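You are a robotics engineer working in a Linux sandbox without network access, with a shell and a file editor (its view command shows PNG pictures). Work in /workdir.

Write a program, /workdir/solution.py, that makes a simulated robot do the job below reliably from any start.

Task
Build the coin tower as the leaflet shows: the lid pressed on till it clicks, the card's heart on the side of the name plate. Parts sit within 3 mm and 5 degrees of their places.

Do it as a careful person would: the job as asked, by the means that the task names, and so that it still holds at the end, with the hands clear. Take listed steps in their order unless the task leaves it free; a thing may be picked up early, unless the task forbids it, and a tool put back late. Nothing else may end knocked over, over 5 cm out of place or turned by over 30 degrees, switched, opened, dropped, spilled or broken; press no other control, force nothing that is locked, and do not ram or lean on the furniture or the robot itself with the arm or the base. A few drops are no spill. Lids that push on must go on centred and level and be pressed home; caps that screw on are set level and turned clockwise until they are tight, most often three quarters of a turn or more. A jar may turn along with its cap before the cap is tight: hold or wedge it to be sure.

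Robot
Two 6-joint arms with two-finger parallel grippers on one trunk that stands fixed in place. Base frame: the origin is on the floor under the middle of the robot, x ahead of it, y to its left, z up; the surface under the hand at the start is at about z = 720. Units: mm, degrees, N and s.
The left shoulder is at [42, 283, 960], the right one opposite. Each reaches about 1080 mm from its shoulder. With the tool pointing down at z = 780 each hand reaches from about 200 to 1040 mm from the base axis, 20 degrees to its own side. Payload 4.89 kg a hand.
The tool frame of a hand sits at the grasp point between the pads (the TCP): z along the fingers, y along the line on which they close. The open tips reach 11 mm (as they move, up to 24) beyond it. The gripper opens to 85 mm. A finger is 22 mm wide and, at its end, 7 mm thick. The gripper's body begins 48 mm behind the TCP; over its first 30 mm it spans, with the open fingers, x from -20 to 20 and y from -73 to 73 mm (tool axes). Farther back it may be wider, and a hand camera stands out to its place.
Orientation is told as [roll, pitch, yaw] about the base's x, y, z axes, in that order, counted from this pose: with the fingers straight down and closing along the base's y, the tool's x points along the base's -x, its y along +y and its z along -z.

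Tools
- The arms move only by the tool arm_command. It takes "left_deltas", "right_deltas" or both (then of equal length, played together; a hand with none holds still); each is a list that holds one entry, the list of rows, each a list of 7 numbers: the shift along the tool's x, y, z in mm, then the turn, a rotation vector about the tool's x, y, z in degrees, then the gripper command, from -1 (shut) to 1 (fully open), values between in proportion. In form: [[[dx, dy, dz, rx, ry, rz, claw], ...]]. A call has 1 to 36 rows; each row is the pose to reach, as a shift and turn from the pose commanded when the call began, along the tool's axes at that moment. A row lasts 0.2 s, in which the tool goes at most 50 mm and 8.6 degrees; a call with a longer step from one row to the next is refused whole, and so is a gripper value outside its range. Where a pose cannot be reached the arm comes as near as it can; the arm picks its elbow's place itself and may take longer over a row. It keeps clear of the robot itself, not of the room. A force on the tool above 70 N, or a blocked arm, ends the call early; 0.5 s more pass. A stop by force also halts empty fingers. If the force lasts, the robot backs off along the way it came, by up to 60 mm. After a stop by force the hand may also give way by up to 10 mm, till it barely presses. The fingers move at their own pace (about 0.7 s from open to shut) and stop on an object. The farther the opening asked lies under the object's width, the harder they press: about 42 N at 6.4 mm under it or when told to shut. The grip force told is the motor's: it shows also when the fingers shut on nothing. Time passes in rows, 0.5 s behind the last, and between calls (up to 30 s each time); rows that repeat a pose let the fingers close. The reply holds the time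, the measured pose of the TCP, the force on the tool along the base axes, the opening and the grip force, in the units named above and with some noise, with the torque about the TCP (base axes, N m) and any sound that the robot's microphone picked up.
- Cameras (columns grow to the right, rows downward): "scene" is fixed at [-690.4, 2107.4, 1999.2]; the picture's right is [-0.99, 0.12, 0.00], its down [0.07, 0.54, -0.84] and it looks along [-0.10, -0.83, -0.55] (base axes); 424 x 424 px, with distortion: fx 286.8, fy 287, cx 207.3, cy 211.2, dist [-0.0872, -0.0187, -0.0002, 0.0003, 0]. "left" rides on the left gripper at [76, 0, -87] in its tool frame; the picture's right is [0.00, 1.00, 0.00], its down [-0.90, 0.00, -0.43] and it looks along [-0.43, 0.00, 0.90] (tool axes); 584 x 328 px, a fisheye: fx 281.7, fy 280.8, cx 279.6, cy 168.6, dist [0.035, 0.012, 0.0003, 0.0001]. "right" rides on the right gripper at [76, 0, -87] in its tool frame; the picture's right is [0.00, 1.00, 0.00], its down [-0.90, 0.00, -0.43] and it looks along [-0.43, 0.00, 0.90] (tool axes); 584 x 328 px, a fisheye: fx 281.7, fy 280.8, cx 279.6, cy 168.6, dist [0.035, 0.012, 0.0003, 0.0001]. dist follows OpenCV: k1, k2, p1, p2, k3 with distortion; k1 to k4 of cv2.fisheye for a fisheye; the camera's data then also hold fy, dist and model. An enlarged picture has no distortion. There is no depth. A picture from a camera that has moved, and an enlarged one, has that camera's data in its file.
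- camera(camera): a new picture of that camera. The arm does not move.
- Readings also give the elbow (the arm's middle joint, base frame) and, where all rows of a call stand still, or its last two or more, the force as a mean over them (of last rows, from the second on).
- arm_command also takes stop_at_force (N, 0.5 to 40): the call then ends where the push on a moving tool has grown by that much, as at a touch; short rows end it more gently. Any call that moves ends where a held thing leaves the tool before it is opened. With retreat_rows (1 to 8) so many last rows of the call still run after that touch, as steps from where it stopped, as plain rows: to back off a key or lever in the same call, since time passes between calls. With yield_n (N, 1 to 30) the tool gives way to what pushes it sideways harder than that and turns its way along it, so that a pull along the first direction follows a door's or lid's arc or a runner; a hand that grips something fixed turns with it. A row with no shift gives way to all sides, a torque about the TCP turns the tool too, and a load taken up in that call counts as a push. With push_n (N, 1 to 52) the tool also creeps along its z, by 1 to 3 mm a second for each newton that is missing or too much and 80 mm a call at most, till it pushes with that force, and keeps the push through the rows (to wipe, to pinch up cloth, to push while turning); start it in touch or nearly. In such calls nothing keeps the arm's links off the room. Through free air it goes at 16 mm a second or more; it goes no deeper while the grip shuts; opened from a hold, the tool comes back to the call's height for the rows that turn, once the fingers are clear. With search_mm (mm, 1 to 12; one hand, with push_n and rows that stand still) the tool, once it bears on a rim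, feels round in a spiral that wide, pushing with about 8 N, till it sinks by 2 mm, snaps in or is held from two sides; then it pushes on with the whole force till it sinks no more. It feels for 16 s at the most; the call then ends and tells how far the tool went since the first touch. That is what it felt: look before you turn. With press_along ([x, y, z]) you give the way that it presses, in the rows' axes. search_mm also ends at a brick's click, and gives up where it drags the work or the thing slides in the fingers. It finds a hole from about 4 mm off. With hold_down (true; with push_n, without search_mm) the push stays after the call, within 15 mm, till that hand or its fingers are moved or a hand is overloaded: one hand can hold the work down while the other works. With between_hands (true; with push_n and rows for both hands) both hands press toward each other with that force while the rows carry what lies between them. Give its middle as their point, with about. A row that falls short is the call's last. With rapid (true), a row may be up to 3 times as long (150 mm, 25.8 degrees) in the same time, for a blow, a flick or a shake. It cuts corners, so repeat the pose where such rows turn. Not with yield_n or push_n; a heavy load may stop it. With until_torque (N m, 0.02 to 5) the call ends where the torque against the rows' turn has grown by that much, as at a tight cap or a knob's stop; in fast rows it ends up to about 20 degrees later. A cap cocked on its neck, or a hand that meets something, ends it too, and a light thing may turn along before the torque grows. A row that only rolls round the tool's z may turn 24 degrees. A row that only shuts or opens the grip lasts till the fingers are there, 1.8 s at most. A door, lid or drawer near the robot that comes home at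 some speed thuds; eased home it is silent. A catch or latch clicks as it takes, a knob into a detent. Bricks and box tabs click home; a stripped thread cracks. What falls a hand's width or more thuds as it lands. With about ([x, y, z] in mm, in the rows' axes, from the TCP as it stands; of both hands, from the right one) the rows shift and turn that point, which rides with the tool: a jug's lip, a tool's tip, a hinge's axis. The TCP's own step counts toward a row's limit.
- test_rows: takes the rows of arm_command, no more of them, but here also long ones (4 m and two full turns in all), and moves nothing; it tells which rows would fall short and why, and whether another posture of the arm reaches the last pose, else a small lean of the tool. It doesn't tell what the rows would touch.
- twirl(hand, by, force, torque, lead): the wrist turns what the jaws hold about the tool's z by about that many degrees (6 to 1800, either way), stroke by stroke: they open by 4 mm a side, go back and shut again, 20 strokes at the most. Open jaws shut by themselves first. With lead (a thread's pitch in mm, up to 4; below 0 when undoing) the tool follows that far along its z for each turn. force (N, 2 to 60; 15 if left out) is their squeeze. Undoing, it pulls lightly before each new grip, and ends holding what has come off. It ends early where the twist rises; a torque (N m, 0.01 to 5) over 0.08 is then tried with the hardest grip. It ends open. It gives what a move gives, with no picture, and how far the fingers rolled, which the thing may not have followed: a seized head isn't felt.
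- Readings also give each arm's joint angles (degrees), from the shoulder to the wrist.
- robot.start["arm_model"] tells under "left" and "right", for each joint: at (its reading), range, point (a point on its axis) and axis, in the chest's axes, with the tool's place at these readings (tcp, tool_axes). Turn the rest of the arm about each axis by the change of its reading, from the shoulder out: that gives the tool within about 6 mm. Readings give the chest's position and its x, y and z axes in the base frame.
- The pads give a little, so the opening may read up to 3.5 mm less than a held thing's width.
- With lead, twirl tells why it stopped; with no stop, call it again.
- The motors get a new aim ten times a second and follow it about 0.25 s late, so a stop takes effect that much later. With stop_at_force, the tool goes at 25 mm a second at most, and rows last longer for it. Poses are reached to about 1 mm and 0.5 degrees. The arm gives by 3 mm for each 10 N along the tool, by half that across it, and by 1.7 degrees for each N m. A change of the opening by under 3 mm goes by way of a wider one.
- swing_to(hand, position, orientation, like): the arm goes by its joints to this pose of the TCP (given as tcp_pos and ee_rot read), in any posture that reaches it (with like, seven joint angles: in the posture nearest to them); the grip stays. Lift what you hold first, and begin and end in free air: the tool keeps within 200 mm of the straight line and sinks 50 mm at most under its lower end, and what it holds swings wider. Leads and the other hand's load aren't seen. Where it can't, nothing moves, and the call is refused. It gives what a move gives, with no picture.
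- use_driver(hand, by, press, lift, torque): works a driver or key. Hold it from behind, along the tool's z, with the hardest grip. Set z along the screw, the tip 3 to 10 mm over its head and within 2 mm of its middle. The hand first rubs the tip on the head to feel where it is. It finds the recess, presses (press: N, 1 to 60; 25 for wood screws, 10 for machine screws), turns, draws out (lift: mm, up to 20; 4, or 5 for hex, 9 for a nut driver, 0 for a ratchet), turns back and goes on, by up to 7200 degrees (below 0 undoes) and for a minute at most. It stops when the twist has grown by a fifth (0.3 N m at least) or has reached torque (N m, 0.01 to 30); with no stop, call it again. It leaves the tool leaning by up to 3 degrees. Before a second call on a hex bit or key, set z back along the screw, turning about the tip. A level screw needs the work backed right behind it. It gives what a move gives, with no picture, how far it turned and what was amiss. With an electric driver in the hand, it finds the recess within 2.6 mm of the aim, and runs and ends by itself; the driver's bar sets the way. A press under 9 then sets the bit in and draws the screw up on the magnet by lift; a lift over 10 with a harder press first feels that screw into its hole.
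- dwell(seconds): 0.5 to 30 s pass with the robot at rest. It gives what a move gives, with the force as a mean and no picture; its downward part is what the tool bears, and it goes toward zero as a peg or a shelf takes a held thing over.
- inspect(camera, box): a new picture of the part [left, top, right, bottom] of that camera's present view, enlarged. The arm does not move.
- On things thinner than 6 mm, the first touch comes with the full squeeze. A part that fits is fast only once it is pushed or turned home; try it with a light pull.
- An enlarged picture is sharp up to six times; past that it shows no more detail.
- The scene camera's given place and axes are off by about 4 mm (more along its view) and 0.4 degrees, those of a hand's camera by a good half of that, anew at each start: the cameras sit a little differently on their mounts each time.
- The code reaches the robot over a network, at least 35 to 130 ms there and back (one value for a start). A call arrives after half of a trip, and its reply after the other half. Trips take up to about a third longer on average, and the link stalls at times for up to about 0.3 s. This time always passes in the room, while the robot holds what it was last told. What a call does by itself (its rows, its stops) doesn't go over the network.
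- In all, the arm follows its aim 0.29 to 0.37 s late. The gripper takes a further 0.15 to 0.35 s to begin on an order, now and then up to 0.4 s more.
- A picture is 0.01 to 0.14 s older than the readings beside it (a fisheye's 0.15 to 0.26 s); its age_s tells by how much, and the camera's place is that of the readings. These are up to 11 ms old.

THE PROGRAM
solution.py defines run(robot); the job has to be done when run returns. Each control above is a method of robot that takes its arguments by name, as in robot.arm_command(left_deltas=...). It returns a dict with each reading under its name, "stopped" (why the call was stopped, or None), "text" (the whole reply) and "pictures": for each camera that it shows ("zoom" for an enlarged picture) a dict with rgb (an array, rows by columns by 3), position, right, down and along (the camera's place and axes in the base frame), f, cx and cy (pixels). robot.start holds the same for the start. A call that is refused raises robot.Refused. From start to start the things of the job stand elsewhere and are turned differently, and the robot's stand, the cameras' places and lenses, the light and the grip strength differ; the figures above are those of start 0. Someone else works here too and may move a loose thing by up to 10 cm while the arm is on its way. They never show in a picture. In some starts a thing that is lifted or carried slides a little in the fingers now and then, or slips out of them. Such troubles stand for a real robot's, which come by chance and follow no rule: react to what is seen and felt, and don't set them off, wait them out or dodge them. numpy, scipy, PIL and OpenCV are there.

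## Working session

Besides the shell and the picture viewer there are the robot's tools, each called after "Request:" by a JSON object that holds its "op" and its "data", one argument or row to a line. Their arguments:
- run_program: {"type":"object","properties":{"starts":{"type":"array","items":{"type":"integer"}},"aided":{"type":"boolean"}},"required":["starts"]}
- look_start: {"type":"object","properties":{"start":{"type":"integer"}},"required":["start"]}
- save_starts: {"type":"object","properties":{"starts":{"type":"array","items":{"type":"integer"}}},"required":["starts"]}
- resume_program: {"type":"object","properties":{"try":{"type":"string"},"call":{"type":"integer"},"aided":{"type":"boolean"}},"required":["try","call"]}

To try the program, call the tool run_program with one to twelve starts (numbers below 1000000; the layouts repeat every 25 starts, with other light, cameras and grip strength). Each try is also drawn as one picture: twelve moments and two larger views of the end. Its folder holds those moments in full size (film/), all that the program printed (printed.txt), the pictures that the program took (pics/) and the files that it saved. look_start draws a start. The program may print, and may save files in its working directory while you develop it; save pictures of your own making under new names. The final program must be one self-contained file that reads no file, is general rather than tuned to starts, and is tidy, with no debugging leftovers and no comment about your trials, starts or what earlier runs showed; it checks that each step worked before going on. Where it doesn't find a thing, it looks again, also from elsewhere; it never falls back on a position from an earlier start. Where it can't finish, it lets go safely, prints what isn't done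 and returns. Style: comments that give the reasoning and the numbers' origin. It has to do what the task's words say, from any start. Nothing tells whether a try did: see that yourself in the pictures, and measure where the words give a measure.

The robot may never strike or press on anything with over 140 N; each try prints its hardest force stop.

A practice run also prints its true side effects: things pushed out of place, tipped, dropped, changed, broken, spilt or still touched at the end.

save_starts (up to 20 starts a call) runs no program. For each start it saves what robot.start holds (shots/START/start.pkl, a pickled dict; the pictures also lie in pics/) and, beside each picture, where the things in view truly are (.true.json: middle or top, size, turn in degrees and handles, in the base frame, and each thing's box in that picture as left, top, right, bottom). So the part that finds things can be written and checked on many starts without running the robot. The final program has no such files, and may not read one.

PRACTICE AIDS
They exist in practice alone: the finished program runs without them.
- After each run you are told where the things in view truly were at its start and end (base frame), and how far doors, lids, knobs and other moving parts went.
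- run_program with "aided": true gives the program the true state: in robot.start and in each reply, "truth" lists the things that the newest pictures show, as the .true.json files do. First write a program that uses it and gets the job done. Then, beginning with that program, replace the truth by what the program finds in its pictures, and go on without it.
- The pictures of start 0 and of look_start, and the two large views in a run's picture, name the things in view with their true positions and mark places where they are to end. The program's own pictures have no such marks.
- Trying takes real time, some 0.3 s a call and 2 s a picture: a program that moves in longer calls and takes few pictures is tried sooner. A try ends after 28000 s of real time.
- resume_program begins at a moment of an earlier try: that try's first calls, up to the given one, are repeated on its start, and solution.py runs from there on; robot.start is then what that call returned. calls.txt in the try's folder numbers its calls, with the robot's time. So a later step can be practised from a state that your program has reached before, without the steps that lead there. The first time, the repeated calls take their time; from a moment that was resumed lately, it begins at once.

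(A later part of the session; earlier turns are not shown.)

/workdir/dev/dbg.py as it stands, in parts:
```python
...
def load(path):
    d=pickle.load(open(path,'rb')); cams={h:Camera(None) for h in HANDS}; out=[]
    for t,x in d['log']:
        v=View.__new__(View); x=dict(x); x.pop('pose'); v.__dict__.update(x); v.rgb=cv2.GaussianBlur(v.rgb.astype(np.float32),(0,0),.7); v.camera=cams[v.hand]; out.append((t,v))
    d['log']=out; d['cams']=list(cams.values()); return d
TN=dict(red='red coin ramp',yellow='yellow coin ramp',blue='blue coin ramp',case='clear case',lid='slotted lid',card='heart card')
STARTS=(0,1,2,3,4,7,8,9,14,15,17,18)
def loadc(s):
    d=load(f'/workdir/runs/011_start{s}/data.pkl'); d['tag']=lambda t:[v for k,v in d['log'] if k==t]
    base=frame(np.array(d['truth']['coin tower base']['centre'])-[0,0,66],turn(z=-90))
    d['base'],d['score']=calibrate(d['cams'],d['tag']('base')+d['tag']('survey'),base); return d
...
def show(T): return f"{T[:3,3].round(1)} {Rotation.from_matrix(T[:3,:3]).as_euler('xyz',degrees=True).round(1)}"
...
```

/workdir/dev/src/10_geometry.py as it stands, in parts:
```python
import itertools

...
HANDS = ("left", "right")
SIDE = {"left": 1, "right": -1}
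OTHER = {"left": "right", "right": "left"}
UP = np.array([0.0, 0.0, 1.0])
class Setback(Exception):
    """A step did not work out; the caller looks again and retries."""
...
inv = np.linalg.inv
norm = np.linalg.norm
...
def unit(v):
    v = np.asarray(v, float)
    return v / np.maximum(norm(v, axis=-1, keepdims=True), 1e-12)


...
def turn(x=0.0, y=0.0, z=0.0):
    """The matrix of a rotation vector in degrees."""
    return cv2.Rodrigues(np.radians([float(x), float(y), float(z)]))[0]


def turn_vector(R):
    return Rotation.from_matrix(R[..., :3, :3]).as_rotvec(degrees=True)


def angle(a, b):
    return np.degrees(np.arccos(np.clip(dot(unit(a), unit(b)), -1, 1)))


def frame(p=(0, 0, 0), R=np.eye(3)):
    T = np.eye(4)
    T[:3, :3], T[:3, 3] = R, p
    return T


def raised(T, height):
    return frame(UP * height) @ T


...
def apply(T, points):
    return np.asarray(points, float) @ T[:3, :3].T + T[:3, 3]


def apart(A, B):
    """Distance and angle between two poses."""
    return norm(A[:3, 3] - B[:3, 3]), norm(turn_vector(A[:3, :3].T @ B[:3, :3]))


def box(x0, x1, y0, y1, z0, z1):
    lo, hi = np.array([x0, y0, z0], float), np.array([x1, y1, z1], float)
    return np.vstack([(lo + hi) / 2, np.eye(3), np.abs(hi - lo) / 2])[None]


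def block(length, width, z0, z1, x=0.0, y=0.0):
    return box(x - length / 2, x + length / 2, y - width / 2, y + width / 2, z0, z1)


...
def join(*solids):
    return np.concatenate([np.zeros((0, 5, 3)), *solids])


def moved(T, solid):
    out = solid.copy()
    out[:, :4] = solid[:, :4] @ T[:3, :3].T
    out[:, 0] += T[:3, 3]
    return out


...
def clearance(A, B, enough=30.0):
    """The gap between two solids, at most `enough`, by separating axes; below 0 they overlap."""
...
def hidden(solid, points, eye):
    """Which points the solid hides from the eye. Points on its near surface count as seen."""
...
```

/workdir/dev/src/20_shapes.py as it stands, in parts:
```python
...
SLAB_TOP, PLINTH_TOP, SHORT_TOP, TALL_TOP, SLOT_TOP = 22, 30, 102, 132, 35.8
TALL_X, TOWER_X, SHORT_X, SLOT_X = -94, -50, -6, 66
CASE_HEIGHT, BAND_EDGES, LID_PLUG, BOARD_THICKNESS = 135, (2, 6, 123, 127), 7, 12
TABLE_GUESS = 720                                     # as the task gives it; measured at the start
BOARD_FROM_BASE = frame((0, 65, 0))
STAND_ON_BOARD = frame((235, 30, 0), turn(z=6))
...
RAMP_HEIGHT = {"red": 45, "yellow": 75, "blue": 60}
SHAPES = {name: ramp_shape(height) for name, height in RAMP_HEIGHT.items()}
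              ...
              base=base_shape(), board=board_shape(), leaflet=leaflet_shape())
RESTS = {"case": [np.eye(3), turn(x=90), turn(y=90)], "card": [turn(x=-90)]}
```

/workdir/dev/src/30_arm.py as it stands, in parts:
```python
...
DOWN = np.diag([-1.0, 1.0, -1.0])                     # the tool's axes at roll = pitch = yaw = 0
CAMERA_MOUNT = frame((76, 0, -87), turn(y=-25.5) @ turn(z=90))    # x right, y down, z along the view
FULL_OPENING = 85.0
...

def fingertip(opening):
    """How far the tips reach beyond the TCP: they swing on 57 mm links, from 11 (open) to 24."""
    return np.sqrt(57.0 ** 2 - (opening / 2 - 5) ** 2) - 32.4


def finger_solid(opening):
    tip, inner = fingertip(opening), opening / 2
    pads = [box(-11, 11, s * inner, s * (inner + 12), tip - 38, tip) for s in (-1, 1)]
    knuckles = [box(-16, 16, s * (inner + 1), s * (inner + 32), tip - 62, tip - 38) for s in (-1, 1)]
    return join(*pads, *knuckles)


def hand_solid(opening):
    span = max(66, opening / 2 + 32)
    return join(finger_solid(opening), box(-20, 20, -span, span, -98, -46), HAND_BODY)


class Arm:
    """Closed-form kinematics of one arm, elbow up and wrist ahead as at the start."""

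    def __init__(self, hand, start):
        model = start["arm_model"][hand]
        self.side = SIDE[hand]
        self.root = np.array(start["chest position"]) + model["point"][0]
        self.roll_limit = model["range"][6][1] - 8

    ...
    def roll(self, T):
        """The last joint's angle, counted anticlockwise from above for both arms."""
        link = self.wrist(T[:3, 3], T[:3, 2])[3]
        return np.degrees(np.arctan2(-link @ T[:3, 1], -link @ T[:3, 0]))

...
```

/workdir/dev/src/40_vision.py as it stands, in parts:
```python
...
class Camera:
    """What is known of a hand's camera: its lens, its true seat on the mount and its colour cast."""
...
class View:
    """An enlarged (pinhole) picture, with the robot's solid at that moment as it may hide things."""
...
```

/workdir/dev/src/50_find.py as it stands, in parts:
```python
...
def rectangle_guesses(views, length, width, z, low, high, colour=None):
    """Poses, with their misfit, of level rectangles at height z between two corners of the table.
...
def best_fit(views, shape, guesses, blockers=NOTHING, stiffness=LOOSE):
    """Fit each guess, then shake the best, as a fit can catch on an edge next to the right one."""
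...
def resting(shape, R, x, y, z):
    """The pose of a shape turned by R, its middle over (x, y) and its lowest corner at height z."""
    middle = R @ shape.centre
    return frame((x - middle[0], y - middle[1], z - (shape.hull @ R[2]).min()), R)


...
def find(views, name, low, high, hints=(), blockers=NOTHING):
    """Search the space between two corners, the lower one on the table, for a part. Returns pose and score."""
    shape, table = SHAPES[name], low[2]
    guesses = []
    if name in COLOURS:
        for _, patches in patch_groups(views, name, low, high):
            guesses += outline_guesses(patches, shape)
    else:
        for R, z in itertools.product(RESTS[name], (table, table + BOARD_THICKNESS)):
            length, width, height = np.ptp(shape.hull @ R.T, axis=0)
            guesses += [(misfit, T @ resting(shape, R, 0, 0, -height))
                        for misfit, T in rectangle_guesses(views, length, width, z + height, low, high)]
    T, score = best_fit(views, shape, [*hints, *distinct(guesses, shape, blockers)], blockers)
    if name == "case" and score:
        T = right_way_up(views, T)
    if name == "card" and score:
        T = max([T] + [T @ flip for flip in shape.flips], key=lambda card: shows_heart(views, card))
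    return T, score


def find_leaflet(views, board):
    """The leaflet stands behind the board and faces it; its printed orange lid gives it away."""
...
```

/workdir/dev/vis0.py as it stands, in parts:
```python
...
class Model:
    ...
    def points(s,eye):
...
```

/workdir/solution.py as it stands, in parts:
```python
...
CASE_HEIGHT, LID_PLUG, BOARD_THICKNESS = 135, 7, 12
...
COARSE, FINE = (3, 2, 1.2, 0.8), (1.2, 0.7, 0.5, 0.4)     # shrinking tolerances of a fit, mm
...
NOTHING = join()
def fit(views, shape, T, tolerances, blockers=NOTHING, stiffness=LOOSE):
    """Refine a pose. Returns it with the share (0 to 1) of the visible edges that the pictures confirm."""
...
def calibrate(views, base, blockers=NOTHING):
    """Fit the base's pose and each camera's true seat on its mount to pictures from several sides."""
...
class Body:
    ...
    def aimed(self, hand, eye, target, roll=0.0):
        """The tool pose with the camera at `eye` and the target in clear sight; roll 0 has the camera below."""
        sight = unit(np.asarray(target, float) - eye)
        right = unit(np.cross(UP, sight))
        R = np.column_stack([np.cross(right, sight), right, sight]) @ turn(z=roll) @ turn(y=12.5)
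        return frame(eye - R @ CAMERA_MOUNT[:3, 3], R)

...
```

```bash
cd /workdir && cat > dev/src/60_robot.py <<'E'
# --------------------------------------------------------------------------
# Moving and looking.
# --------------------------------------------------------------------------

ROW_MM, ROW_DEGREES, MAX_ROWS = 42.0, 7.5, 36         # a little under what a row and a call allow
ROOM = 18                                             # mm kept round the hand on its way: it cuts corners


class Scene:
    """Where the things were last seen."""

    def __init__(self):
        self.table, self.place = TABLE_GUESS, {}

    def solid(self, *without):
        things = [moved(T, SHAPES[name].solid) for name, T in self.place.items() if name not in without]
        return join(box(250, 1400, -1000, 1000, 0, self.table), *things)


class Body:
    """The robot: its readings, moves along checked ways, and pictures."""

    def __init__(self, robot, scene):
        self.robot, self.scene, self.reading = robot, scene, robot.start
        self.arms = {hand: Arm(hand, robot.start) for hand in HANDS}
        self.cameras = {hand: Camera(robot.start["pictures"][hand]) for hand in HANDS}
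        self.asked_opening = {hand: FULL_OPENING for hand in HANDS}
        self.load = {hand: NOTHING for hand in HANDS}         # the solid that a hand holds, in its tool's axes

    def tool(self, hand):
        R = Rotation.from_euler("xyz", self.reading[hand + "_ee_rot"], degrees=True).as_matrix()
        return frame(self.reading[hand + "_tcp_pos"], R @ DOWN)

    def opening(self, hand):
        return self.reading[hand + "_gripper_width"]

    def force(self, hand):
        return np.array(self.reading.get(hand + "_mean force", self.reading[hand + "_ft_force"]))

    def solid(self, hand, T=None):
        T = self.tool(hand) if T is None else T
        links = self.arms[hand].links(T)
        return join(moved(T, hand_solid(self.opening(hand))), NOTHING if links is None else links)

    def obstacles(self, hand):
        other = OTHER[hand]
        return join(self.scene.solid(), ROBOT_STAND, self.solid(other), moved(self.tool(other), self.load[other]))

    def send(self, hand, steps, **options):
        """One call; the steps are poses relative to the tool's present aim. Returns why it stopped."""
        claw = 2 * self.asked_opening[hand] / FULL_OPENING - 1
        rows = [[*map(float, step[:3, 3]), *map(float, turn_vector(step)), float(claw)] for step in steps]
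        self.reading = self.robot.arm_command(**{hand + "_deltas": [rows]}, **options)
        return self.reading["stopped"]

    def set_fingers(self, hand, opening):
        if opening != self.asked_opening[hand]:
            self.asked_opening[hand] = opening
            self.send(hand, [np.eye(4)] * 3)

    def follow(self, hand, goals, pace=1.0):
        """Go through the poses in straight lines."""
        here = self.tool(hand)
        poses = [P for A, B in zip([here] + goals, goals)
                 for P in self.arms[hand].between(A, B, pace * ROW_MM, pace * ROW_DEGREES)]
        poses += poses[-1:] * 2                       # the arm trails its aim by up to two rows
        while poses:
            # A row's turn is told from the call's start, so a call must stay under half a turn.
            batch = list(itertools.takewhile(lambda P: apart(here, P)[1] < 170, poses[:MAX_ROWS]))
            stopped = self.send(hand, [inv(here) @ P for P in batch])
            if stopped:
                raise Setback(f"the {hand} hand was stopped: {stopped}")
            here, poses = batch[-1], poses[len(batch):]

    def feel(self, hand, goal, force, step=5.0, **options):
        """Go straight to a pose, `step` mm a row, unless something pushes back. Returns why it stopped."""
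        here = self.tool(hand)
        change = inv(here) @ goal
        count = min(MAX_ROWS - 1, int(max(norm(change[:3, 3]) / step, norm(turn_vector(change)) / 2)) + 1)
        shares = np.append(np.linspace(0, 1, count + 1)[1:], 1)
        return self.send(hand, [frame(t * change[:3, 3], turn(*t * turn_vector(change))) for t in shares],
                         stop_at_force=force, **options)

    def route(self, hand, goal):
        """Waypoints of a clear way: straight, over the top of things, or by the free air before the shoulder."""
        arm, start, obstacles = self.arms[hand], self.tool(hand), self.obstacles(hand)
        solid = join(hand_solid(self.opening(hand)), self.load[hand])
        ends = [(T, arm.gap(T, solid, obstacles)) for T in (start, goal)]

        def clear(P):
            # Near its ends a way cannot have more room than they have.
            needed = min(ROOM, *[gap - 2 + 0.05 * apart(P, T)[0] for T, gap in ends])
            return arm.gap(P, solid, obstacles) >= needed

        for by_home, height in itertools.product((False, True), (0, 160, 240, 320, 420)):
            over = [raised(T, max(0, self.scene.table + height - T[2, 3])) for T in (start, goal)]
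            home = arm.pose(np.array([520, arm.side * 260, self.scene.table + max(height, 240)]), -UP, arm.roll(goal))
            way = [over[0]] + [home] * by_home + [over[1], goal]
            way = [B for A, B in zip([start] + way, way) if max(apart(A, B)) > 1e-3] or [goal]
            if all(clear(P) for A, B in zip([start] + way, way) for P in arm.between(A, B, 25, 12)):
                return way
        return None

    def go(self, hand, goal):
        way = self.route(hand, goal)
        if way is None:
            raise Setback(f"the {hand} hand has no clear way")
        self.follow(hand, way, 0.6 if len(self.load[hand]) else 1.0)

    def park(self, hand):
        """Out of the other arm's way, looking over the table from the side."""
        T = aimed((600, SIDE[hand] * 540, 1220), (640, SIDE[hand] * 190, TABLE_GUESS))
        if apart(self.tool(hand), T)[0] > 15:
            self.go(hand, T)

    def face(self, hand, points, wanted, distance, roll=0, keep_off=NOTHING):
        """Bring a camera to where it sees most of the points, near the wanted direction and distance."""
        arm, centre = self.arms[hand], (points.min(0) + points.max(0)) / 2
        obstacles = self.obstacles(hand)
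        options = []
        for azimuth, elevation, farther in itertools.product(range(0, 360, 15), range(15, 85, 10), (0, 100, 250)):
            direction = turn(z=azimuth) @ turn(y=-elevation)[:, 0]
            eye = centre + (distance + farther) * direction
            cost = angle(direction, np.atleast_2d(wanted)).min() + farther / 5
            cost += 120 * hidden(obstacles, points[::len(points) // 30 + 1], eye).mean()
            options += [(cost + abs(extra) / 4, eye, roll + extra) for extra in (0, -45, 45, -90, 90)]
        obstacles, solid = join(obstacles, keep_off), hand_solid(FULL_OPENING)
        poses = (aimed(eye, centre, roll) for _, eye, roll in sorted(options, key=lambda option: option[0]))
        for T in itertools.islice((T for T in poses if arm.gap(T, solid, obstacles) > ROOM + 7), 30):
            way = self.route(hand, T)
            if way:
                self.follow(hand, way)
                return self.set_fingers(hand, FULL_OPENING)
        raise Setback(f"the {hand} camera has nowhere to look from")

    def picture(self, hand, points=None):
        """An enlarged picture that just holds the points or, without any, of all that the fingers leave free."""
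        camera, pose = self.cameras[hand], self.tool(hand) @ CAMERA_MOUNT
        centre, half = np.array([0, -0.24]), 0.58
        if points is not None:
            local = apply(inv(pose), points)
            flat = local[:, :2] / np.maximum(local[:, 2:], 1)
            centre = (flat.min(0) + flat.max(0)) / 2
            half = np.clip(np.ptp(flat, axis=0).max() / 2 + 0.05, 0.16, 0.6)   # 0.16 is the sharpest enlargement
        lens = camera.lens
        ends = centre + half * np.array([[-1, 0], [0, -1], [1, 0], [0, 1]])
        matrix = np.array([[lens["f"], 0, lens["cx"]], [0, lens["fy"], lens["cy"]], [0, 0, 1]])
        pixels = cv2.fisheye.distortPoints(ends[None], matrix, np.asarray(lens["dist"], float))[0]
        size = np.array(lens["rgb"].shape[1::-1])
        low = np.clip([pixels[0, 0], pixels[1, 1]], 0, size - 60)
        high = np.clip([pixels[2, 0], pixels[3, 1]], low + 60, size)
        reply = self.robot.inspect(camera=hand, box=[int(v) for v in (*low, *high)])
        return View(reply["pictures"]["zoom"], camera, pose[:3, 3],
                    join(moved(self.tool(hand), finger_solid(self.opening(hand))), self.solid(OTHER[hand])))


E
python3 - <<'E'
p='/workdir/dev/src/30_arm.py'; s=open(p).read()
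s=s.replace('''

def fingertip''','''# The plate that carries both arms and the mast behind them, from the scene picture, with room to spare.
ROBOT_STAND = join(box(-200, 215, -560, 560, 0, 805), box(-200, 20, -35, 35, 0, 1700))


def fingertip''',1).replace("))# The plate","))\n# The plate")
s=s.replace('''class Arm:''','''def aimed(eye, target, roll=0.0):
    """The tool pose with the camera at `eye`, below the fingers at roll 0, and the target in clear sight."""
    sight = unit(np.subtract(target, eye))
    right = unit(np.cross(UP, sight))
    # The fingers fill a third of the picture; the middle of the rest is 12.5 degrees off the tool's z.
    R = np.column_stack([np.cross(right, sight), right, sight]) @ turn(z=roll) @ turn(y=12.5)
    return frame(eye - R @ CAMERA_MOUNT[:3, 3], R)


class Arm:''')
s=s.rstrip()+'''

    def gap(self, T, solid, obstacles):
        """The room left round the arm and a solid at its tool; far below 0 where T is out of reach."""
        links = self.links(T)
        if links is None:
            return -100.0
        return min(clearance(moved(T, solid), obstacles), clearance(links, obstacles))

    def between(self, A, B, mm, degrees):
        """Poses on the straight way from A to B, closer near its ends. The last joint stays in its range."""
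        roll_a, roll_b = self.roll(A), self.roll(B)
        count = int(max(np.divide(apart(A, B), (mm, degrees)))) + 1
        while True:
            shares = np.arange(1, count + 1) / count
            shares -= 0.6 * np.sin(2 * np.pi * shares) / (2 * np.pi)
            mixes = [(A + t * (B - A), roll_a + t * (roll_b - roll_a)) for t in shares]
            poses = [self.pose(mix[:3, 3], unit(mix[:3, 2]), roll) for mix, roll in mixes]
            excess = np.max(np.divide([apart(P, Q) for P, Q in zip([A] + poses, poses)], (mm, degrees)))
            if excess <= 1 or count > 200:
                return poses
            count = int(count * min(excess, 3)) + 1


'''
open(p,'w').write(s)
E
cat > dev/src/70_plan.py <<'E'
# --------------------------------------------------------------------------
# Planning: which hand takes a part how, and where it puts it.
# --------------------------------------------------------------------------

# A grip: the tool's pose in the part's axes, the width held, the opening before and after, how poor a
# hold it is, and whether it is good enough to fit the part with.
Grip = collections.namedtuple("Grip", "pose width opening cost precise")
Move = collections.namedtuple("Move", "cost hand grip target final")
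BACK_OFF = frame((0, 0, -70))                         # where the fingers come from and go back to
X, Y = np.eye(3)[:2]


def grips(contact, along, across, width, spare, tilts, depths, cost=0.0, precise=False):
    """Grips that close `across` on a point; the fingers point `along`, tilted about the closing line.

    A depth is how far the tips reach past the point; at 11 mm the pads have a square hold round it.
    """
    found = []
    for tilt, depth, y in itertools.product(tilts, depths, (across, -across)):
        z = turn(*tilt * across) @ along
        pose = frame(contact - z * (fingertip(width) - depth), np.column_stack([np.cross(y, z), y, z]))
        found.append(Grip(pose, width, min(width + spare, FULL_OPENING),
                          cost + min(abs(tilt), 45) / 4 + 1.5 * (max(depths) - depth), precise and depth > 3))
    return found


def part_grips(name):
    if name in RAMP_HEIGHT:
        top = RAMP_HEIGHT[name]
        found = grips((0, 0, top - 13), -UP, Y, 30, 22, range(-72, 73, 12), (11, 5, -1), precise=True)
        found += grips((0, 0, top / 2), -UP, Y, 30, 22, range(-180, 180, 20), (11, 2), 15)
        # A ramp on its side is taken by the flat of its sleeve, clear of the chute.
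        for s in (-1, 1):
            found += grips((0, 0, 17), s * Y, s * X, 16, 18, (-25, -35, -45), (6, 0), 10)
    elif name == "case":
        found = [grip for x in (0, -28, 28) for grip in
                 grips((x, 0, CASE_HEIGHT - 17), -UP, Y, 44, 22, range(-45, 46, 15), (11,), abs(x) / 2, True)]
        # Lying flat it is too wide for the fingers, so one of them goes in at an open end.
        for s, t, (z, along) in itertools.product((-1, 1), (-1, 1), ((CASE_HEIGHT - 10, -UP), (10, UP))):
            found += grips((s * 55.5, -5 * t * along[2], z), along, t * X, 3, 20, (30, 38), (11,), 10)
    elif name == "lid":
        found = [grip for x in (0, -35, 35) for grip in
                 grips((x, 0, 13), -UP, Y, 48, 20, range(-48, 49, 12), (7, 3, 0), abs(x) / 2, x == 0)]
    else:
        found = grips((0, 0, 82), -UP, Y, 4, 22, range(-45, 46, 15), (11,), precise=True)
    part = SHAPES[name].solid
    return [grip for grip in found if clearance(moved(grip.pose, hand_solid(grip.opening)), part) > 1.5
            and clearance(moved(grip.pose, hand_solid(grip.width + 4)), part) > 1.5]


class Planner:
    """Finds the next move of a part: to its seat or, if no grip suits both, to a free spot for a new grip."""

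    def __init__(self, body, name):
        self.body, self.name, self.shape = body, name, SHAPES[name]
        self.obstacles = join(body.scene.solid(name), ROBOT_STAND)
        self.holds = list(itertools.product(HANDS, part_grips(name)))

    def cost(self, hand, grip, part, lift=40):
        """How awkward it is to reach the part at a pose with this grip, and to lift it; inf if impossible."""
        arm, T = self.body.arms[hand], part @ grip.pose
        if T[2, 2] > 0.05:
            return np.inf
        solid, least = hand_solid(grip.opening), np.inf
        for P in (T, T @ BACK_OFF, raised(T, lift), T @ frame(BACK_OFF[:3, 3] / 2), raised(T, lift / 2)):
            least = min(least, arm.gap(P, solid, self.obstacles))
            if least < 2:
                return np.inf
        crossing = max(0, -SIDE[hand] * apply(T, (0, 0, -150))[1])
        return 60 / least + crossing / 12 + angle(T[:3, 2], -UP) / 10 + max(0, abs(arm.roll(T)) - 150) / 2

    def free_poses(self):
        """Ways to rest the part on the roomiest spots of the table."""
        scene = self.body.scene
        things = scene.solid(self.name)[1:]
        spots = []
        for side, xs, ys in itertools.product((-1, 1), (range(430, 560, 20), range(560, 760, 20)), [range(0, 500, 20)]):
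            spots.append(max(((x, side * y) for x in xs for y in ys), key=lambda spot: clearance(
                block(1, 1, scene.table, scene.table + 200, *spot), things, 130) - abs(abs(spot[1]) - 250) / 10))
        poses = [resting(self.shape, turn(z=yaw) @ R, *spot, scene.table)
                 for spot in spots for R in RESTS[self.name] for yaw in range(0, 360, 45)]
        return [T for T in poses if clearance(moved(T, self.shape.solid), things) > 15]

    def next_move(self, seats, lift):
        here = self.body.scene.place[self.name]
        picks = {k: self.cost(*hold, here) for k, hold in enumerate(self.holds)}
        usable = [k for k in picks if picks[k] < np.inf]

        def onward(keys, targets, final):
            """For each hold, the cheapest of the (cost still to come, pose) targets."""
            moves = {k: min((Move(to_come + self.holds[k][1].cost + self.cost(*self.holds[k], T, lift if final else 40),
                                  *self.holds[k], T, final) for to_come, T in targets), key=lambda move: move.cost)
                     for k in keys if targets}
            return {k: move for k, move in moves.items() if move.cost < np.inf}

        moves = onward([k for k in picks if self.holds[k][1].precise], [(0, seat) for seat in seats], True)
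        for _ in range(3):
            if moves.keys() & usable:
                return moves[min(moves.keys() & usable, key=lambda k: picks[k] + moves[k].cost)]
            stops = [(min((move.cost + self.cost(move.hand, move.grip, T) for move in moves.values()), default=np.inf), T)
                     for T in self.free_poses()]
            stops = [stop for stop in stops if stop[0] < np.inf]
            moves = onward(usable, stops, False) or onward(picks, stops, False)
        raise Setback(f"no grip suits the {self.name} where it lies")


E
python3 - <<'E'
p='/workdir/dev/src/10_geometry.py'; s=open(p).read()
s=s.replace("import itertools","import collections\nimport itertools"); open(p,'w').write(s)
p='/workdir/dev/src/20_shapes.py'; s=open(p).read()
s=s.replace('''RESTS = {"case": [np.eye(3), turn(x=90), turn(y=90)], "card": [turn(x=-90)]}''','''# How the pale parts may be found lying, and how each part is set down to change the grip.
LIES = {"case": [np.eye(3), turn(x=90), turn(y=90)], "card": [turn(x=-90)]}
RESTS = {name: [np.eye(3), turn(y=-90)] for name in RAMP_HEIGHT}
RESTS.update(case=[np.eye(3), turn(x=90), turn(x=-90)], lid=[np.eye(3)], card=[])

# The leaflet's steps in their order: each part's seat on the base, and how far above the seat it
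# first meets what it slides onto.
STEPS = {"red": (frame((TALL_X, 0, PLINTH_TOP)), TALL_TOP - PLINTH_TOP),
         "yellow": (frame((SHORT_X, 0, PLINTH_TOP), turn(z=180)), SHORT_TOP - PLINTH_TOP),
         "blue": (frame((TALL_X, 0, PLINTH_TOP + 45)), TALL_TOP - PLINTH_TOP - 45),
         "case": (frame((TOWER_X, 0, SLAB_TOP)), PLINTH_TOP + 45 + 60 - SLAB_TOP),
         "lid": (frame((TOWER_X, 0, SLAB_TOP + CASE_HEIGHT - LID_PLUG)), LID_PLUG),
         "card": (frame((SLOT_X, 0, SLAB_TOP)), SLOT_TOP - SLAB_TOP)}'''); open(p,'w').write(s)
p='/workdir/dev/src/50_find.py'; s=open(p).read()
s=s.replace("RESTS[name]","LIES[name]"); open(p,'w').write(s)
E
cat > dev/mkscenes.py <<'E'
from dbg import *
out={}
for s in STARTS:
    d=loadc(s); V=d['tag']('survey'); sc=Scene(); B=d['base']@BOARD_FROM_BASE
    sc.table=B[2,3]-12; sc.place=dict(base=d['base'],board=B,leaflet=find_leaflet(V,B)[0],card=B@STAND_ON_BOARD)
    for n in list(TN)[:5]:
        c=np.array(d['truth'][TN[n]]['centre']); lo=c-110; lo[2]=sc.table
        sc.place[n]=find(V+d['tag'](TN[n]),n,lo,c+110,(),sc.solid('case','board'))[0]
    out[s]=(sc.table,sc.place)
pickle.dump((out,d['start']),open('dev/scenes.pkl','wb'))
E
python3 dev/mkscenes.py
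cat > dev/tplan.py <<'E'
from dbg import *
import types
S,start=pickle.load(open('dev/scenes.pkl','rb'))
print({n:len(part_grips(n)) for n in STEPS})
for s,(tab,pl) in S.items():
    sc=Scene(); sc.table=tab; sc.place=dict(pl); b=Body(types.SimpleNamespace(start=start),sc)
    for n,(seat,entry) in STEPS.items():
        seats=[pl['base']@seat]+[pl['base']@seat@frame(R=turn(z=180))]*(n in('case','lid'))
        for k in range(4):
            t0=time.time()
            try: m=Planner(b,n).next_move(seats,entry+12)
            except Setback as e: print(s,n,e,show(sc.place[n]),f'{time.time()-t0:.1f}s'); break
            print(s,n,f'{time.time()-t0:.1f}s c{m.cost:.0f}',m.hand,'w',m.grip.width,f'tilt pick {angle((sc.place[n]@m.grip.pose)[:3,2],-UP):.0f} put {angle((m.target@m.grip.pose)[:3,2],-UP):.0f}',m.grip.pose[:3,3].round(),'' if m.final else show(m.target))
            sc.place[n]=m.target
            if m.final: break
        sc.place[n]=seats[0]
E
python3 dev/tplan.py
```

```text
{'red': 150, 'yellow': 172, 'blue': 166, 'case': 42, 'lid': 162, 'card': 14}
0 red 0.3s c17 left w 30 tilt pick 5 put 36 [-7.  0. 42.] 
0 yellow 0.4s c3 right w 30 tilt pick 0 put 0 [ 0.  0. 75.] 
0 blue 0.4s c4 left w 30 tilt pick 44 put 0 [ 0.  0. 60.] 
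0 case 0.4s c8 left w 44 tilt pick 1 put 0 [  0.   0. 129.] 
0 lid 1.2s c25 right w 48 tilt pick 25 put 0 [ 0.  0. 34.] [ 740.  -480.   719.6] [0. 0. 0.]
0 lid 0.4s c5 right w 48 tilt pick 0 put 0 [ 0.  0. 27.] 
0 card 0.1s c2 right w 4 tilt pick 0 put 0 [ 0.  0. 96.] 
1 red 0.3s c17 left w 30 tilt pick 5 put 36 [-7.  0. 42.] 
1 yellow 0.4s c3 right w 30 tilt pick 0 put 0 [ 0.  0. 75.] 
1 blue 0.4s c3 left w 30 tilt pick 0 put 0 [ 0.  0. 60.] 
1 case no grip suits the case where it lies [585.6 456.1 740.1] [88.8 -0.4 10.1] 17.0s
1 lid 0.6s c8 right w 48 tilt pick 1 put 0 [ 0.  0. 27.] 
1 card 0.1s c2 right w 4 tilt pick 0 put 0 [ 0.  0. 96.] 
2 red 0.4s c18 left w 30 tilt pick 37 put 36 [ 7.  0. 42.] 
2 yellow 0.3s c16 right w 30 tilt pick 24 put 24 [ 5.  0. 74.] 
2 blue 0.3s c3 left w 30 tilt pick 0 put 0 [ 0.  0. 60.] 
2 case 0.4s c7 right w 44 tilt pick 1 put 0 [  0.   0. 129.] 
2 lid 0.6s c8 right w 48 tilt pick 0 put 0 [ 0.  0. 27.] 
2 card 0.1s c2 right w 4 tilt pick 0 put 0 [ 0.  0. 96.] 
3 red 0.4s c17 left w 30 tilt pick 36 put 36 [-7.  0. 42.] 
3 yellow 0.4s c11 right w 30 tilt pick 0 put 0 [ 0.  0. 75.] 
3 blue 0.4s c3 left w 30 tilt pick 0 put 0 [ 0.  0. 60.] 
3 case 0.3s c3 left w 44 tilt pick 0 put 0 [  0.   0. 129.] 
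3 lid 0.6s c5 left w 48 tilt pick 7 put 0 [ 0.  0. 27.] 
3 card 0.1s c4 right w 4 tilt pick 0 put 0 [ 0.  0. 96.] 
4 red 0.3s c17 left w 30 tilt pick 36 put 36 [-7.  0. 42.] 
4 yellow 0.4s c24 right w 30 tilt pick 36 put 36 [ 7.  0. 72.] 
4 blue 3.3s c39 left w 16 tilt pick 25 put 65 [  0. -17.  25.] [407.4 240.  719.6] [0. 0. 0.]
4 blue 0.4s c3 left w 30 tilt pick 0 put 0 [ 0.  0. 60.] 
4 case no grip suits the case where it lies [636.8 313.3 742.5] [-90.1  -0.2   1.4] 20.3s
4 lid 0.5s c8 right w 48 tilt pick 1 put 0 [ 0.  0. 27.] 
4 card 0.1s c2 right w 4 tilt pick 0 put 0 [ 0.  0. 96.] 
7 red no grip suits the red where it lies [631.8 345.3 763.1] [-178.5   30.9   99.5] 36.6s
7 yellow 0.4s c3 right w 30 tilt pick 0 put 0 [ 0.  0. 75.] 
7 blue 0.3s c4 left w 30 tilt pick 44 put 0 [ 0.  0. 60.] 
7 case 0.3s c3 left w 44 tilt pick 0 put 0 [  0.   0. 129.] 
7 lid 0.3s c8 right w 48 tilt pick 1 put 0 [ 0.  0. 27.] 
7 card 0.1s c2 right w 4 tilt pick 0 put 0 [ 0.  0. 96.] 
8 red 0.4s c17 left w 30 tilt pick 18 put 36 [-7.  0. 42.] 
8 yellow 2.5s c39 right w 16 tilt pick 26 put 65 [ 0. 17. 25.] [ 407.4 -480.   719.6] [0. 0. 0.]
8 yellow 0.3s c3 right w 30 tilt pick 0 put 0 [ 0.  0. 75.] 
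8 blue 0.4s c3 left w 30 tilt pick 0 put 0 [ 0.  0. 60.] 
8 case 0.4s c4 left w 44 tilt pick 0 put 0 [  0.   0. 129.] 
8 lid 0.5s c5 right w 48 tilt pick 1 put 0 [ 0.  0. 27.] 
8 card 0.1s c2 right w 4 tilt pick 0 put 0 [ 0.  0. 96.] 
9 red 0.4s c17 left w 30 tilt pick 36 put 36 [-7.  0. 42.] 
9 yellow 2.9s c49 left w 16 tilt pick 25 put 65 [ 0. 22. 27.] [407.4 160.  720. ] [0. 0. 0.]
9 yellow 0.4s c7 left w 30 tilt pick 0 put 0 [ 0.  0. 75.] 
9 blue 0.5s c3 left w 30 tilt pick 0 put 0 [ 0.  0. 60.] 
9 case no grip suits the case where it lies [548.4 271.5 740.3] [  89.7    0.1 -169.4] 17.1s
9 lid 0.4s c5 right w 48 tilt pick 1 put 0 [ 0.  0. 27.] 
9 card 0.1s c2 right w 4 tilt pick 0 put 0 [ 0.  0. 96.] 
14 red 0.3s c17 left w 30 tilt pick 36 put 36 [-7.  0. 42.] 
14 yellow 0.4s c3 right w 30 tilt pick 0 put 0 [ 0.  0. 75.] 
14 blue 0.3s c3 left w 30 tilt pick 0 put 0 [ 0.  0. 60.] 
14 case no grip suits the case where it lies [526.9 -20.6 741.4] [-89.9   0.3  59.4] 18.1s
14 lid 0.3s c5 right w 48 tilt pick 1 put 0 [ 0.  0. 27.] 
14 card 0.1s c2 right w 4 tilt pick 0 put 0 [ 0.  0. 96.] 
15 red 0.4s c17 left w 30 tilt pick 36 put 36 [-7.  0. 42.] 
15 yellow 2.3s c48 left w 30 tilt pick 18 put 72 [24.  0. 70.] [407.4 400.  719.7] [0. 0. 0.]
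15 yellow 0.3s c7 left w 30 tilt pick 0 put 0 [ 0.  0. 75.] 
15 blue 0.4s c3 left w 30 tilt pick 0 put 0 [ 0.  0. 60.] 
15 case no grip suits the case where it lies [466.7 213.5 742. ] [ 90.1  -0.5 -88.8] 14.8s
15 lid 0.5s c5 right w 48 tilt pick 1 put 0 [ 0.  0. 27.] 
15 card 0.1s c2 right w 4 tilt pick 0 put 0 [ 0.  0. 96.] 
17 red 0.2s c17 left w 30 tilt pick 36 put 36 [ 7.  0. 42.] 
17 yellow 0.4s c7 right w 30 tilt pick 0 put 0 [ 0.  0. 75.] 
17 blue 0.3s c3 left w 30 tilt pick 0 put 0 [ 0.  0. 60.] 
17 case no grip suits the case where it lies [593.1 274.5 740.9] [ 89.9  -0.2 -78.2] 16.5s
17 lid 0.3s c5 left w 48 tilt pick 0 put 0 [ 0.  0. 27.] 
17 card 0.1s c2 right w 4 tilt pick 0 put 0 [ 0.  0. 96.] 
18 red no grip suits the red where it lies [509.3 343.1 734.7] [-89.8   0.   92.7] 30.8s
18 yellow 0.4s c3 left w 30 tilt pick 0 put 0 [ 0.  0. 75.] 
18 blue 0.3s c3 left w 30 tilt pick 0 put 0 [ 0.  0. 60.] 
18 case no grip suits the case where it lies [475.8  97.8 741.8] [  90.2   -0.1 -113.1] 16.3s
18 lid 0.6s c5 left w 48 tilt pick 0 put 0 [ 0.  0. 27.] 
18 card 0.1s c4 right w 4 tilt pick 0 put 0 [ 0.  0. 96.] 
```

```bash
cd /workdir && cat > dev/src/80_job.py <<'E'
# --------------------------------------------------------------------------
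# The job.
# --------------------------------------------------------------------------

REACH_LOW, REACH_HIGH = (300, -600), (1020, 600)      # the part of the table that the hands reach
HOVER = 10                                            # mm between a part and its post while it is measured


class Job:
    def __init__(self, robot):
        self.scene = Scene()
        self.body = Body(robot, self.scene)
        self.place = self.scene.place

    def points(self, name, T=None):
        return apply(self.place[name] if T is None else T, SHAPES[name].mid)

    def blockers(self, name):
        return self.scene.solid(name, "case", "board")[1:]

    def survey(self):
        views = []
        for hand in HANDS:
            self.body.go(hand, aimed((380, SIDE[hand] * 190, 1330), (670, SIDE[hand] * 190, TABLE_GUESS)))
            views.append(self.body.picture(hand))
            self.body.park(hand)
            views.append(self.body.picture(hand))
        return views

    def find_base(self):
        views = self.survey()
        _, top = min(rectangle_guesses(views, 240, 90, TABLE_GUESS + BOARD_THICKNESS + SLAB_TOP,
                                       REACH_LOW, REACH_HIGH, "base"), key=lambda guess: guess[0])
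        guesses = [raised(top, -SLAB_TOP) @ frame(R=turn(z=yaw)) for yaw in (0, 180)]
        points = np.concatenate([self.points("base", T) for T in guesses])
        close = []
        for hand in HANDS:
            close.append(self.body.picture(hand, points))
            for elevation, roll in ((75, -100), (45, 0), (75, 100)):
                self.body.face(hand, points, turn(y=elevation) @ -X, 340, SIDE[hand] * roll)
                close.append(self.body.picture(hand, points))
            self.body.park(hand)
        cameras = list(self.body.cameras.values())
        guess = max(guesses, key=lambda T: calibrate(cameras, views + close, T)[1])
        base, score = calibrate(cameras, views + close, guess)
        self.scene.table = base[2, 3] - BOARD_THICKNESS
        self.place.update(base=base, board=base @ BOARD_FROM_BASE)
        self.place["leaflet"] = find_leaflet(views, self.place["board"])[0]
        self.place["card"] = self.place["board"] @ STAND_ON_BOARD
        low, high = np.array([*REACH_LOW, self.scene.table]), np.array([*REACH_HIGH, self.scene.table + 110])
        for name in list(STEPS)[:5]:
            self.place[name] = find(views, name, low, high, (), self.blockers(name))[0]

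    def locate(self, name):
        centre = apply(self.place[name], SHAPES[name].centre)
        hand = "left" if centre[1] > 0 else "right"
        views = []
        for azimuth in (-75, 75):
            self.body.face(hand, self.points(name), turn(z=SIDE[hand] * azimuth) @ turn(y=55) @ -X, 300)
            views.append(self.body.picture(hand, self.points(name)))
        low = np.array([*centre[:2] - 150, self.scene.table])
        self.place[name], score = find(views, name, low, centre + 150, [self.place[name]], self.blockers(name))
        return views, score

    def seats(self, name):
        seat = self.place["base"] @ STEPS[name][0]
        return [seat] + [seat @ frame(R=turn(z=180))] * (name in ("case", "lid"))

    def pick(self, name, move, views):
        body, hand, grip = self.body, move.hand, move.grip
        body.park(OTHER[hand])
        body.set_fingers(hand, grip.opening)
        body.go(hand, self.place[name] @ grip.pose @ BACK_OFF)
        view = body.picture(hand, self.points(name))
        self.place[name], score = fit(views + [view], SHAPES[name], self.place[name], FINE, self.blockers(name))
        T = self.place[name] @ grip.pose
        if body.feel(hand, T, 8):
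            raise Setback("touched")
        body.set_fingers(hand, 0)
        held = inv(body.tool(hand)) @ self.place.pop(name)
        body.load[hand] = moved(held, SHAPES[name].solid)
        body.follow(hand, [raised(body.tool(hand), 40)], 0.3)
        return held


E
cat > dev/hooks.py <<'E'

import pickle,time
np.set_printoptions(precision=2,suppress=True,linewidth=200)
LOG=[]; SAVED=[]
def log(*a):
    LOG.append(' '.join(str(x) for x in a)); open('log.txt','w').write('\n'.join(LOG)+'\n')
def show(T): return f"{T[:3,3].round(1)} {turn_vector(T).round(1)}"
def keep(tag,views,**kw):
    vs=[]
    for v in views:
        d=dict(v.__dict__); d['rgb']=v.rgb.astype(np.float16); d['camera']=(v.camera.seat,v.camera.gains); vs.append(d)
    SAVED.append(tag); pickle.dump(dict(views=vs,**kw),open(f'k{len(SAVED):03d}_{tag}.pkl','wb'))
E
cat > dev/exp1.py <<'E'
def run(robot):
    j=Job(robot); b=j.body
    j.find_base()
    for n,T in j.place.items(): log(n,show(T))
    for name in ('red','yellow','blue','case','lid','card'):
        views,sc=j.locate(name); log('located',name,show(j.place[name]),round(sc,2)); keep('loc_'+name,views,T=j.place[name],name=name)
        entry=STEPS[name][1]
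        m=Planner(b,name).next_move(j.seats(name),entry+HOVER); h=m.hand; o=OTHER[h]
        held=j.pick(name,m,views); log('picked',h,show(m.grip.pose),b.opening(h),b.reading[h+'_finger_force'],b.force(h))
        sh=SHAPES[name]
        b.go(h,raised(m.target,entry+HOVER+15)@inv(held))
        b.feel(h,raised(m.target,entry+HOVER)@inv(held),6)
        part=b.tool(h)@held
        pts=np.concatenate([j.points(name,part),j.points(name,raised(part,-30))])
        own=unit(((b.tool(h)@CAMERA_MOUNT)[:3,3]-part[:3,3])*[1,1,0])
        b.face(o,pts,[turn(z=a)@own+.45*UP for a in (-110,-70,70,110)],260,0,b.solid(h,m.target@inv(held)))
        views=[b.picture(h,pts),b.picture(o,pts)]
        P,sc=best_fit(views,sh,[part],j.blockers(name)); B,sb=fit(views,SHAPES['base'],j.place['base'],FINE,join(j.blockers('base'),moved(P,sh.solid)),np.array([.02,.02,.02,1e9,1e9,1e9]))
        keep('held_'+name,views,T=P,name=name,B=B)
        log('in hand',show(inv(part)@P),round(sc,2),'base',show(inv(j.place['base'])@B),round(sb,2))
        held=inv(b.tool(h))@P
        seat=B@inv(j.place['base'])@m.target
        def st(tag): log('  ',tag,show(inv(seat)@b.tool(h)@held),'F',b.force(h),'M',b.reading[h+'_ft_torque'],b.reading['stopped'],[l for l in b.reading['text'].split('\n') if 'sound' in l or 'heard' in l])
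        st('hover')
        for k in range(3):
            b.feel(h,raised(seat,entry+4)@inv(held),6); st('align')
        s=b.feel(h,raised(seat,max(entry-8,0))@inv(held),4,1.5); st('enter')
        if s:
            b.send(h,[np.eye(4)]*3,push_n=10,search_mm=3,press_along=[float(x) for x in -b.tool(h)[2,:3]]); st('search'); log(b.reading['text'])
        z=(inv(seat)@b.tool(h)@held)[2,3]
        b.feel(h,raised(b.tool(h),-z-3),8); st('down')
        if name=='lid':
            for f in (15,25,35,45):
                b.send(h,[np.eye(4)]*5,push_n=f); st(f'push {f}')
            log(b.reading['text'])
        b.picture(o,j.points(name,seat))
        b.set_fingers(h,m.grip.opening); st('open'); b.load[h]=NOTHING
        b.follow(h,[b.tool(h)@BACK_OFF],.4); j.place[name]=seat
        views=[b.picture(x,j.points(name)) for x in (h,o)]
        P,sc=best_fit(views,sh,[seat],j.blockers(name)); log('seated',show(inv(seat)@P),round(sc,2)); keep('seat_'+name,views,T=P,name=name)
        b.park(o); b.park(h)
E
cat > b.sh <<'E'
#!/bin/sh
cd /workdir; cat dev/src/*.py "$@" > solution.py; python3 -c "import solution"
E
chmod +x b.sh; ./b.sh dev/hooks.py dev/exp1.py
```

```text
(no output)
```

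Request:
{"op": "run_program", "data": {
  "starts": [3],
  "aided": true
}}

```text
start 3: the program crashed; ended at 368 s after 128 calls; force stops 0; side effects: none; picture: runs/012_start3/film.png
truly, at the start (base frame, mm): red coin ramp middle [679.0, 254.0, 754.0], turned 81.0 degrees; yellow coin ramp middle [597.0, -197.0, 769.0], turned 94.0 degrees; blue coin ramp middle [721.0, -110.0, 762.0], turned 39.0 degrees; clear case middle [728.0, 382.0, 799.0], turned -53.0 degrees; heart card middle [650.0, -145.0, 782.0], turned -84.0 degrees; slotted lid middle [433.0, -140.0, 736.0], turned -26.0 degrees; coin tower base middle [555.0, 90.0, 798.0], turned -90.0 degrees; grey job board middle [620.0, 90.0, 736.0], turned -90.0 degrees; coin tower leaflet middle [879.0, 79.0, 853.0], turned -94.0 degrees
truly, at the end (base frame, mm): red coin ramp middle [560.0, 166.0, 784.0], turned -85.0 degrees; yellow coin ramp middle [566.0, 122.0, 799.0], turned 96.0 degrees; blue coin ramp middle [559.0, 166.0, 837.0], turned -88.0 degrees; clear case middle [730.0, 383.0, 799.0], turned -53.0 degrees; heart card middle [650.0, -145.0, 782.0], turned -84.0 degrees; slotted lid middle [433.0, -140.0, 736.0], turned -26.0 degrees; coin tower leaflet middle [879.0, 79.0, 853.0], turned -94.0 degrees; coin tower base middle [569.0, 94.0, 798.0], turned -83.0 degrees; grey job board middle [620.0, 90.0, 736.0], turned -90.0 degrees
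Traceback (most recent call last):
  File "solution.py", line 1107, in run
    b.go(h,raised(m.target,entry+HOVER+15)@inv(held))
    ~~~~^^^^^^^^^^^^^^^^^^^^^^^^^^^^^^^^^^^^^^^^^^^^^
  File "solution.py", line 845, in go
    self.follow(hand, way, 0.6 if len(self.load[hand]) else 1.0)
    ~~~~~~~~~~~^^^^^^^^^^^^^^^^^^^^^^^^^^^^^^^^^^^^^^^^^^^^^^^^^
  File "solution.py", line 809, in follow
    raise Setback(f"the {hand} hand was stopped: {stopped}")
<run_path>.Setback: the left hand was stopped: stopped in row 12 (left hand): the held thing left the tool; the commanded pose is now the measured one
```

```bash
cd /workdir; cat runs/012_start3/log.txt; ls runs/012_start3/pics | head -60 | tr '\n' ' '; tail -12 runs/012_start3/calls.txt
```

```text
base [555.3  90.4 731.5] [  0.   -0.  -90.1]
board [620.3  90.4 731.5] [  0.   -0.  -90.1]
leaflet [783.9  86.2 720.1] [ -0.   -0.  -93.9]
card [ 650.  -144.7  731.5] [  0.   -0.  -84.1]
red [675.7 233.6 731.8] [ 0.4 -0.2 81.4]
yellow [ 599.3 -218.6  732. ] [ 0.2 -0.4 93.9]
blue [ 704.4 -124.   731.9] [ 0.1 -0.3 38.6]
case [728.9 382.  732.7] [ -0.3   0.2 126.6]
lid [ 434.3 -140.   726.1] [ -9.2  -1.  154.3]
located red [675.5 233.3 731.4] [-0.4 -0.1 80.4] 0.73
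picked left [-7.5  0.  42.3] [  0. 144.   0.] 30.1 41.8 [-0.06 -0.03 -0.13]
in hand [-0.3  0.6  0.4] [-0.2  0.3  0.9] 0.82 base [ 0.4 -0.1 -1.8] [-0.  0. -0.] 0.6
   hover [ -0.6   0.3 114.9] [-0.   0.4  0.7] F [-0.41  0.43 -0.17] M [0.0, 0.03, 0.0] None []
   align [  0.6   0.5 106.7] [-0.4 -0.2  0.2] F [0.2 0.2 0.2] M [0.0, -0.03, 0.0] None []
   align [  0.7  -0.3 105.7] [ 0.  -0.1  0.2] F [-0.3  0.1  0.4] M [-0.03, 0.03, -0.03] None []
   align [ -0.4   0.1 106.6] [ 0.  -0.1 -0.3] F [ 0.   0.6 -0.1] M [0.0, -0.01, 0.02] None []
   enter [-0.3  0.3 93. ] [0.1 0.2 0.2] F [1.3 0.6 0.2] M [0.01, 0.0, 0.03] None []
   down [-0.3  0.5  2.6] [0.1 0.2 0.2] F [0.3 0.8 0.4] M [-0.03, 0.03, 0.02] stopped in row 21 (left hand): the force on the tool changed by as much as was asked; the commanded pose now lies on the row's line, as far along as the tool got []
   open [-0.3  0.5  2.6] [0.1 0.2 0.2] F [ 0.06 -0.08 -0.05] M [-0.02, 0.03, 0.01] None []
seated [-0.3  0.6  2. ] [-0.   0.1 -0.5] 0.89
located yellow [ 598.9 -219.   731.9] [-0.   0.2 94. ] 0.84
picked right [ 0.   0.  74.7] [  0. 180.   0.] 30.0 42.3 [-0.09  0.19 -0.05]
in hand [-0.2  0.  -0.3] [-0.   0.5  0.2] 0.75 base [ 0.7 -0.1 -0.8] [ 0. -0.  0.] 0.56
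   hover [-1.2  0.1 82.6] [-0.4  0.8 -0.1] F [ 0.05 -0.11 -0.37] M [0.0, 0.01, 0.01] None []
   align [-0.  -0.1 76.2] [ 0.2 -0.1 -0.1] F [ 0.5 -0.3 -0.4] M [0.01, -0.01, 0.01] None []
   align [ 0.1 -0.1 76.3] [ 0.2 -0.1 -0.1] F [ 0.7  0.3 -0.2] M [0.0, -0.01, 0.02] None []
   align [ 0.2 -0.8 76.1] [-0.3 -0.2  0.4] F [ 0.   0.8 -0.8] M [-0.01, 0.0, 0.02] None []
   enter [-0.1  0.6 63.9] [-0.1  0.5 -0.1] F [ 2.2 -2.9  0.7] M [-0.23, -0.1, 0.04] None []
   down [-0.1  0.5  1. ] [-0.   0.6 -0. ] F [ 0.5 -0.9  0.9] M [-0.06, -0.01, 0.03] stopped in row 15 (right hand): the force on the tool changed by as much as was asked; the commanded pose now lies on the row's line, as far along as the tool got []
   open [-0.1  0.5  1. ] [-0.   0.6 -0.1] F [-0.03 -0.09  0.26] M [-0.01, 0.0, -0.03] None []
seated [0.1 0.5 0.4] [-0.   0.1 -0.2] 0.79
located blue [ 704.2 -123.5  732. ] [ 0.  -0.1 38.7] 0.84
picked left [ 0.   0.  59.7] [  0. 180.   0.] 29.9 42.5 [ 0.09  0.2  -0.19]
in hand [-1.   0.8  0.6] [0.3 0.3 0. ] 0.82 base [0.2 0.1 0.3] [ 0.  0. -0.] 0.43
   hover [-0.4 -0.2 67.3] [0.2 0.2 0.1] F [-0.18  0.   -0.38] M [-0.01, 0.0, 0.03] None []
   align [-0.4 -0.  60.5] [0.2 0.2 0.1] F [-0.2  0.1 -1.6] M [-0.04, 0.0, 0.0] None []
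   align [-0.5  0.6 60.5] [-0.3  0.1 -0.4] F [-0.1  0.   1.2] M [0.02, -0.03, -0.02] None []
   align [ 0.3  0.4 61.4] [ 0.3 -0.3  0.1] F [-0.5  0.2  0. ] M [-0.02, 0.02, -0.01] None []
   enter [ 0.2  0.6 54.4] [0.2 0.2 0.1] F [0.1 0.7 0.1] M [0.04, 0.03, 0.05] stopped in row 8 (left hand): the force on the tool changed by as much as was asked; the commanded pose now lies on the row's line, as far along as the tool got []
   search [-3.5  2.4  1.1] [1.  0.2 0.9] F [ 0.35 -0.29  5.31] M [0.11, 0.03, 0.05] stopped in row 3 (left hand): it sank and bears again, or is held from two sides; the commanded pose is now the measured one []
t: 321.0
left_tcp_pos: [556.3, 186.4, 868.1]
left_ee_rot: [0.7, -0.1, -89.2]
left_ft_force: [1.8, 0.9, 0.8]
left_mean force: [0.35, -0.29, 5.31]
left_ft_torque: [0.11, 0.03, 0.05]
left_gripper_width: 29.9
left_finger_force: 41.7
left_joint angles: [11.1, 18.0, 0.0, 112.6, 131.3, 90.1, -78.1]
left_elbow: [187.1, 387.3, 1364.7]
right_tcp_pos: [449.7, 100.6, 1003.7]
right_ee_rot: [-0.3, -52.1, 30.0]
right_ft_force: [0.1, 0.1, -0.2]
right_mean force: [0.06, 0.0, -0.06]
right_ft_torque: [0.0, 0.01, -0.02]
right_gripper_width: 85.3
right_finger_force: 0.0
right_joint angles: [46.1, 18.4, 0.0, 119.0, 188.3, 102.9, 10.1]
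right_elbow: [148.7, -318.4, 1363.2]
left joints allow a turn about the tool's z of: [90.0, -250.0]
the left tool went since the first touch: [0.7, 3.8, 0.6]
chest position: [-0.1, -0.0, 960.0]
chest axes: [[1.0, 0.0, 0.0], [0.0, 1.0, 0.0], [0.0, 0.0, 1.0]]
stopped in row 3 (left hand): it sank and bears again, or is held from two sides; the commanded pose is now the measured one
   down [-3.5  2.6  1. ] [0.9 0.2 0.9] F [2.5 0.5 0.1] M [0.05, 0.07, 0.05] stopped in row 2 (left hand): the force on the tool changed by as much as was asked; the commanded pose now lies on the row's line, as far along as the tool got []
   open [-3.5  2.6  1.1] [0.9 0.2 0.9] F [0.61 0.01 0.08] M [0.0, -0.01, 0.01] None []
seated [-3.9  3.  -0.1] [-0.   0.   2.4] 0.88
located case [728.8 382.3 731.4] [ -0.1  -0.2 126.9] 0.76
picked left [  0.   0. 129.] [  0. 180.   0.] 44.0 41.4 [-0.15 -0.06 -1.2 ]
000_left.json 000_left.png 000_right.json 000_right.png 000_scene.json 000_scene.png 002_zoom.json 002_zoom.png 005_zoom.json 005_zoom.png 007_zoom.json 007_zoom.png 010_zoom.json 010_zoom.png 011_zoom.json 011_zoom.png 015_zoom.json 015_zoom.png 018_zoom.json 018_zoom.png 021_zoom.json 021_zoom.png 023_zoom.json 023_zoom.png 027_zoom.json 027_zoom.png 030_zoom.json 030_zoom.png 033_zoom.json 033_zoom.png 038_zoom.json 038_zoom.png 041_zoom.json 041_zoom.png 044_zoom.json 044_zoom.png 058_zoom.json 058_zoom.png 059_zoom.json 059_zoom.png 066_zoom.json 066_zoom.png 069_zoom.json 069_zoom.png 070_zoom.json 070_zoom.png 075_zoom.json 075_zoom.png 078_zoom.json 078_zoom.png 083_zoom.json 083_zoom.png 092_zoom.json 092_zoom.png 093_zoom.json 093_zoom.png 100_zoom.json 100_zoom.png 104_zoom.json 104_zoom.png 117 339.6 s arm_command
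118 341.5 s arm_command
119 341.6 s inspect
120 349.4 s arm_command
121 349.4 s inspect
122 354.1 s arm_command
123 357.5 s arm_command
124 357.6 s inspect
125 361.3 s arm_command
126 363.4 s arm_command
127 365.4 s arm_command
128 368.4 s arm_command
```

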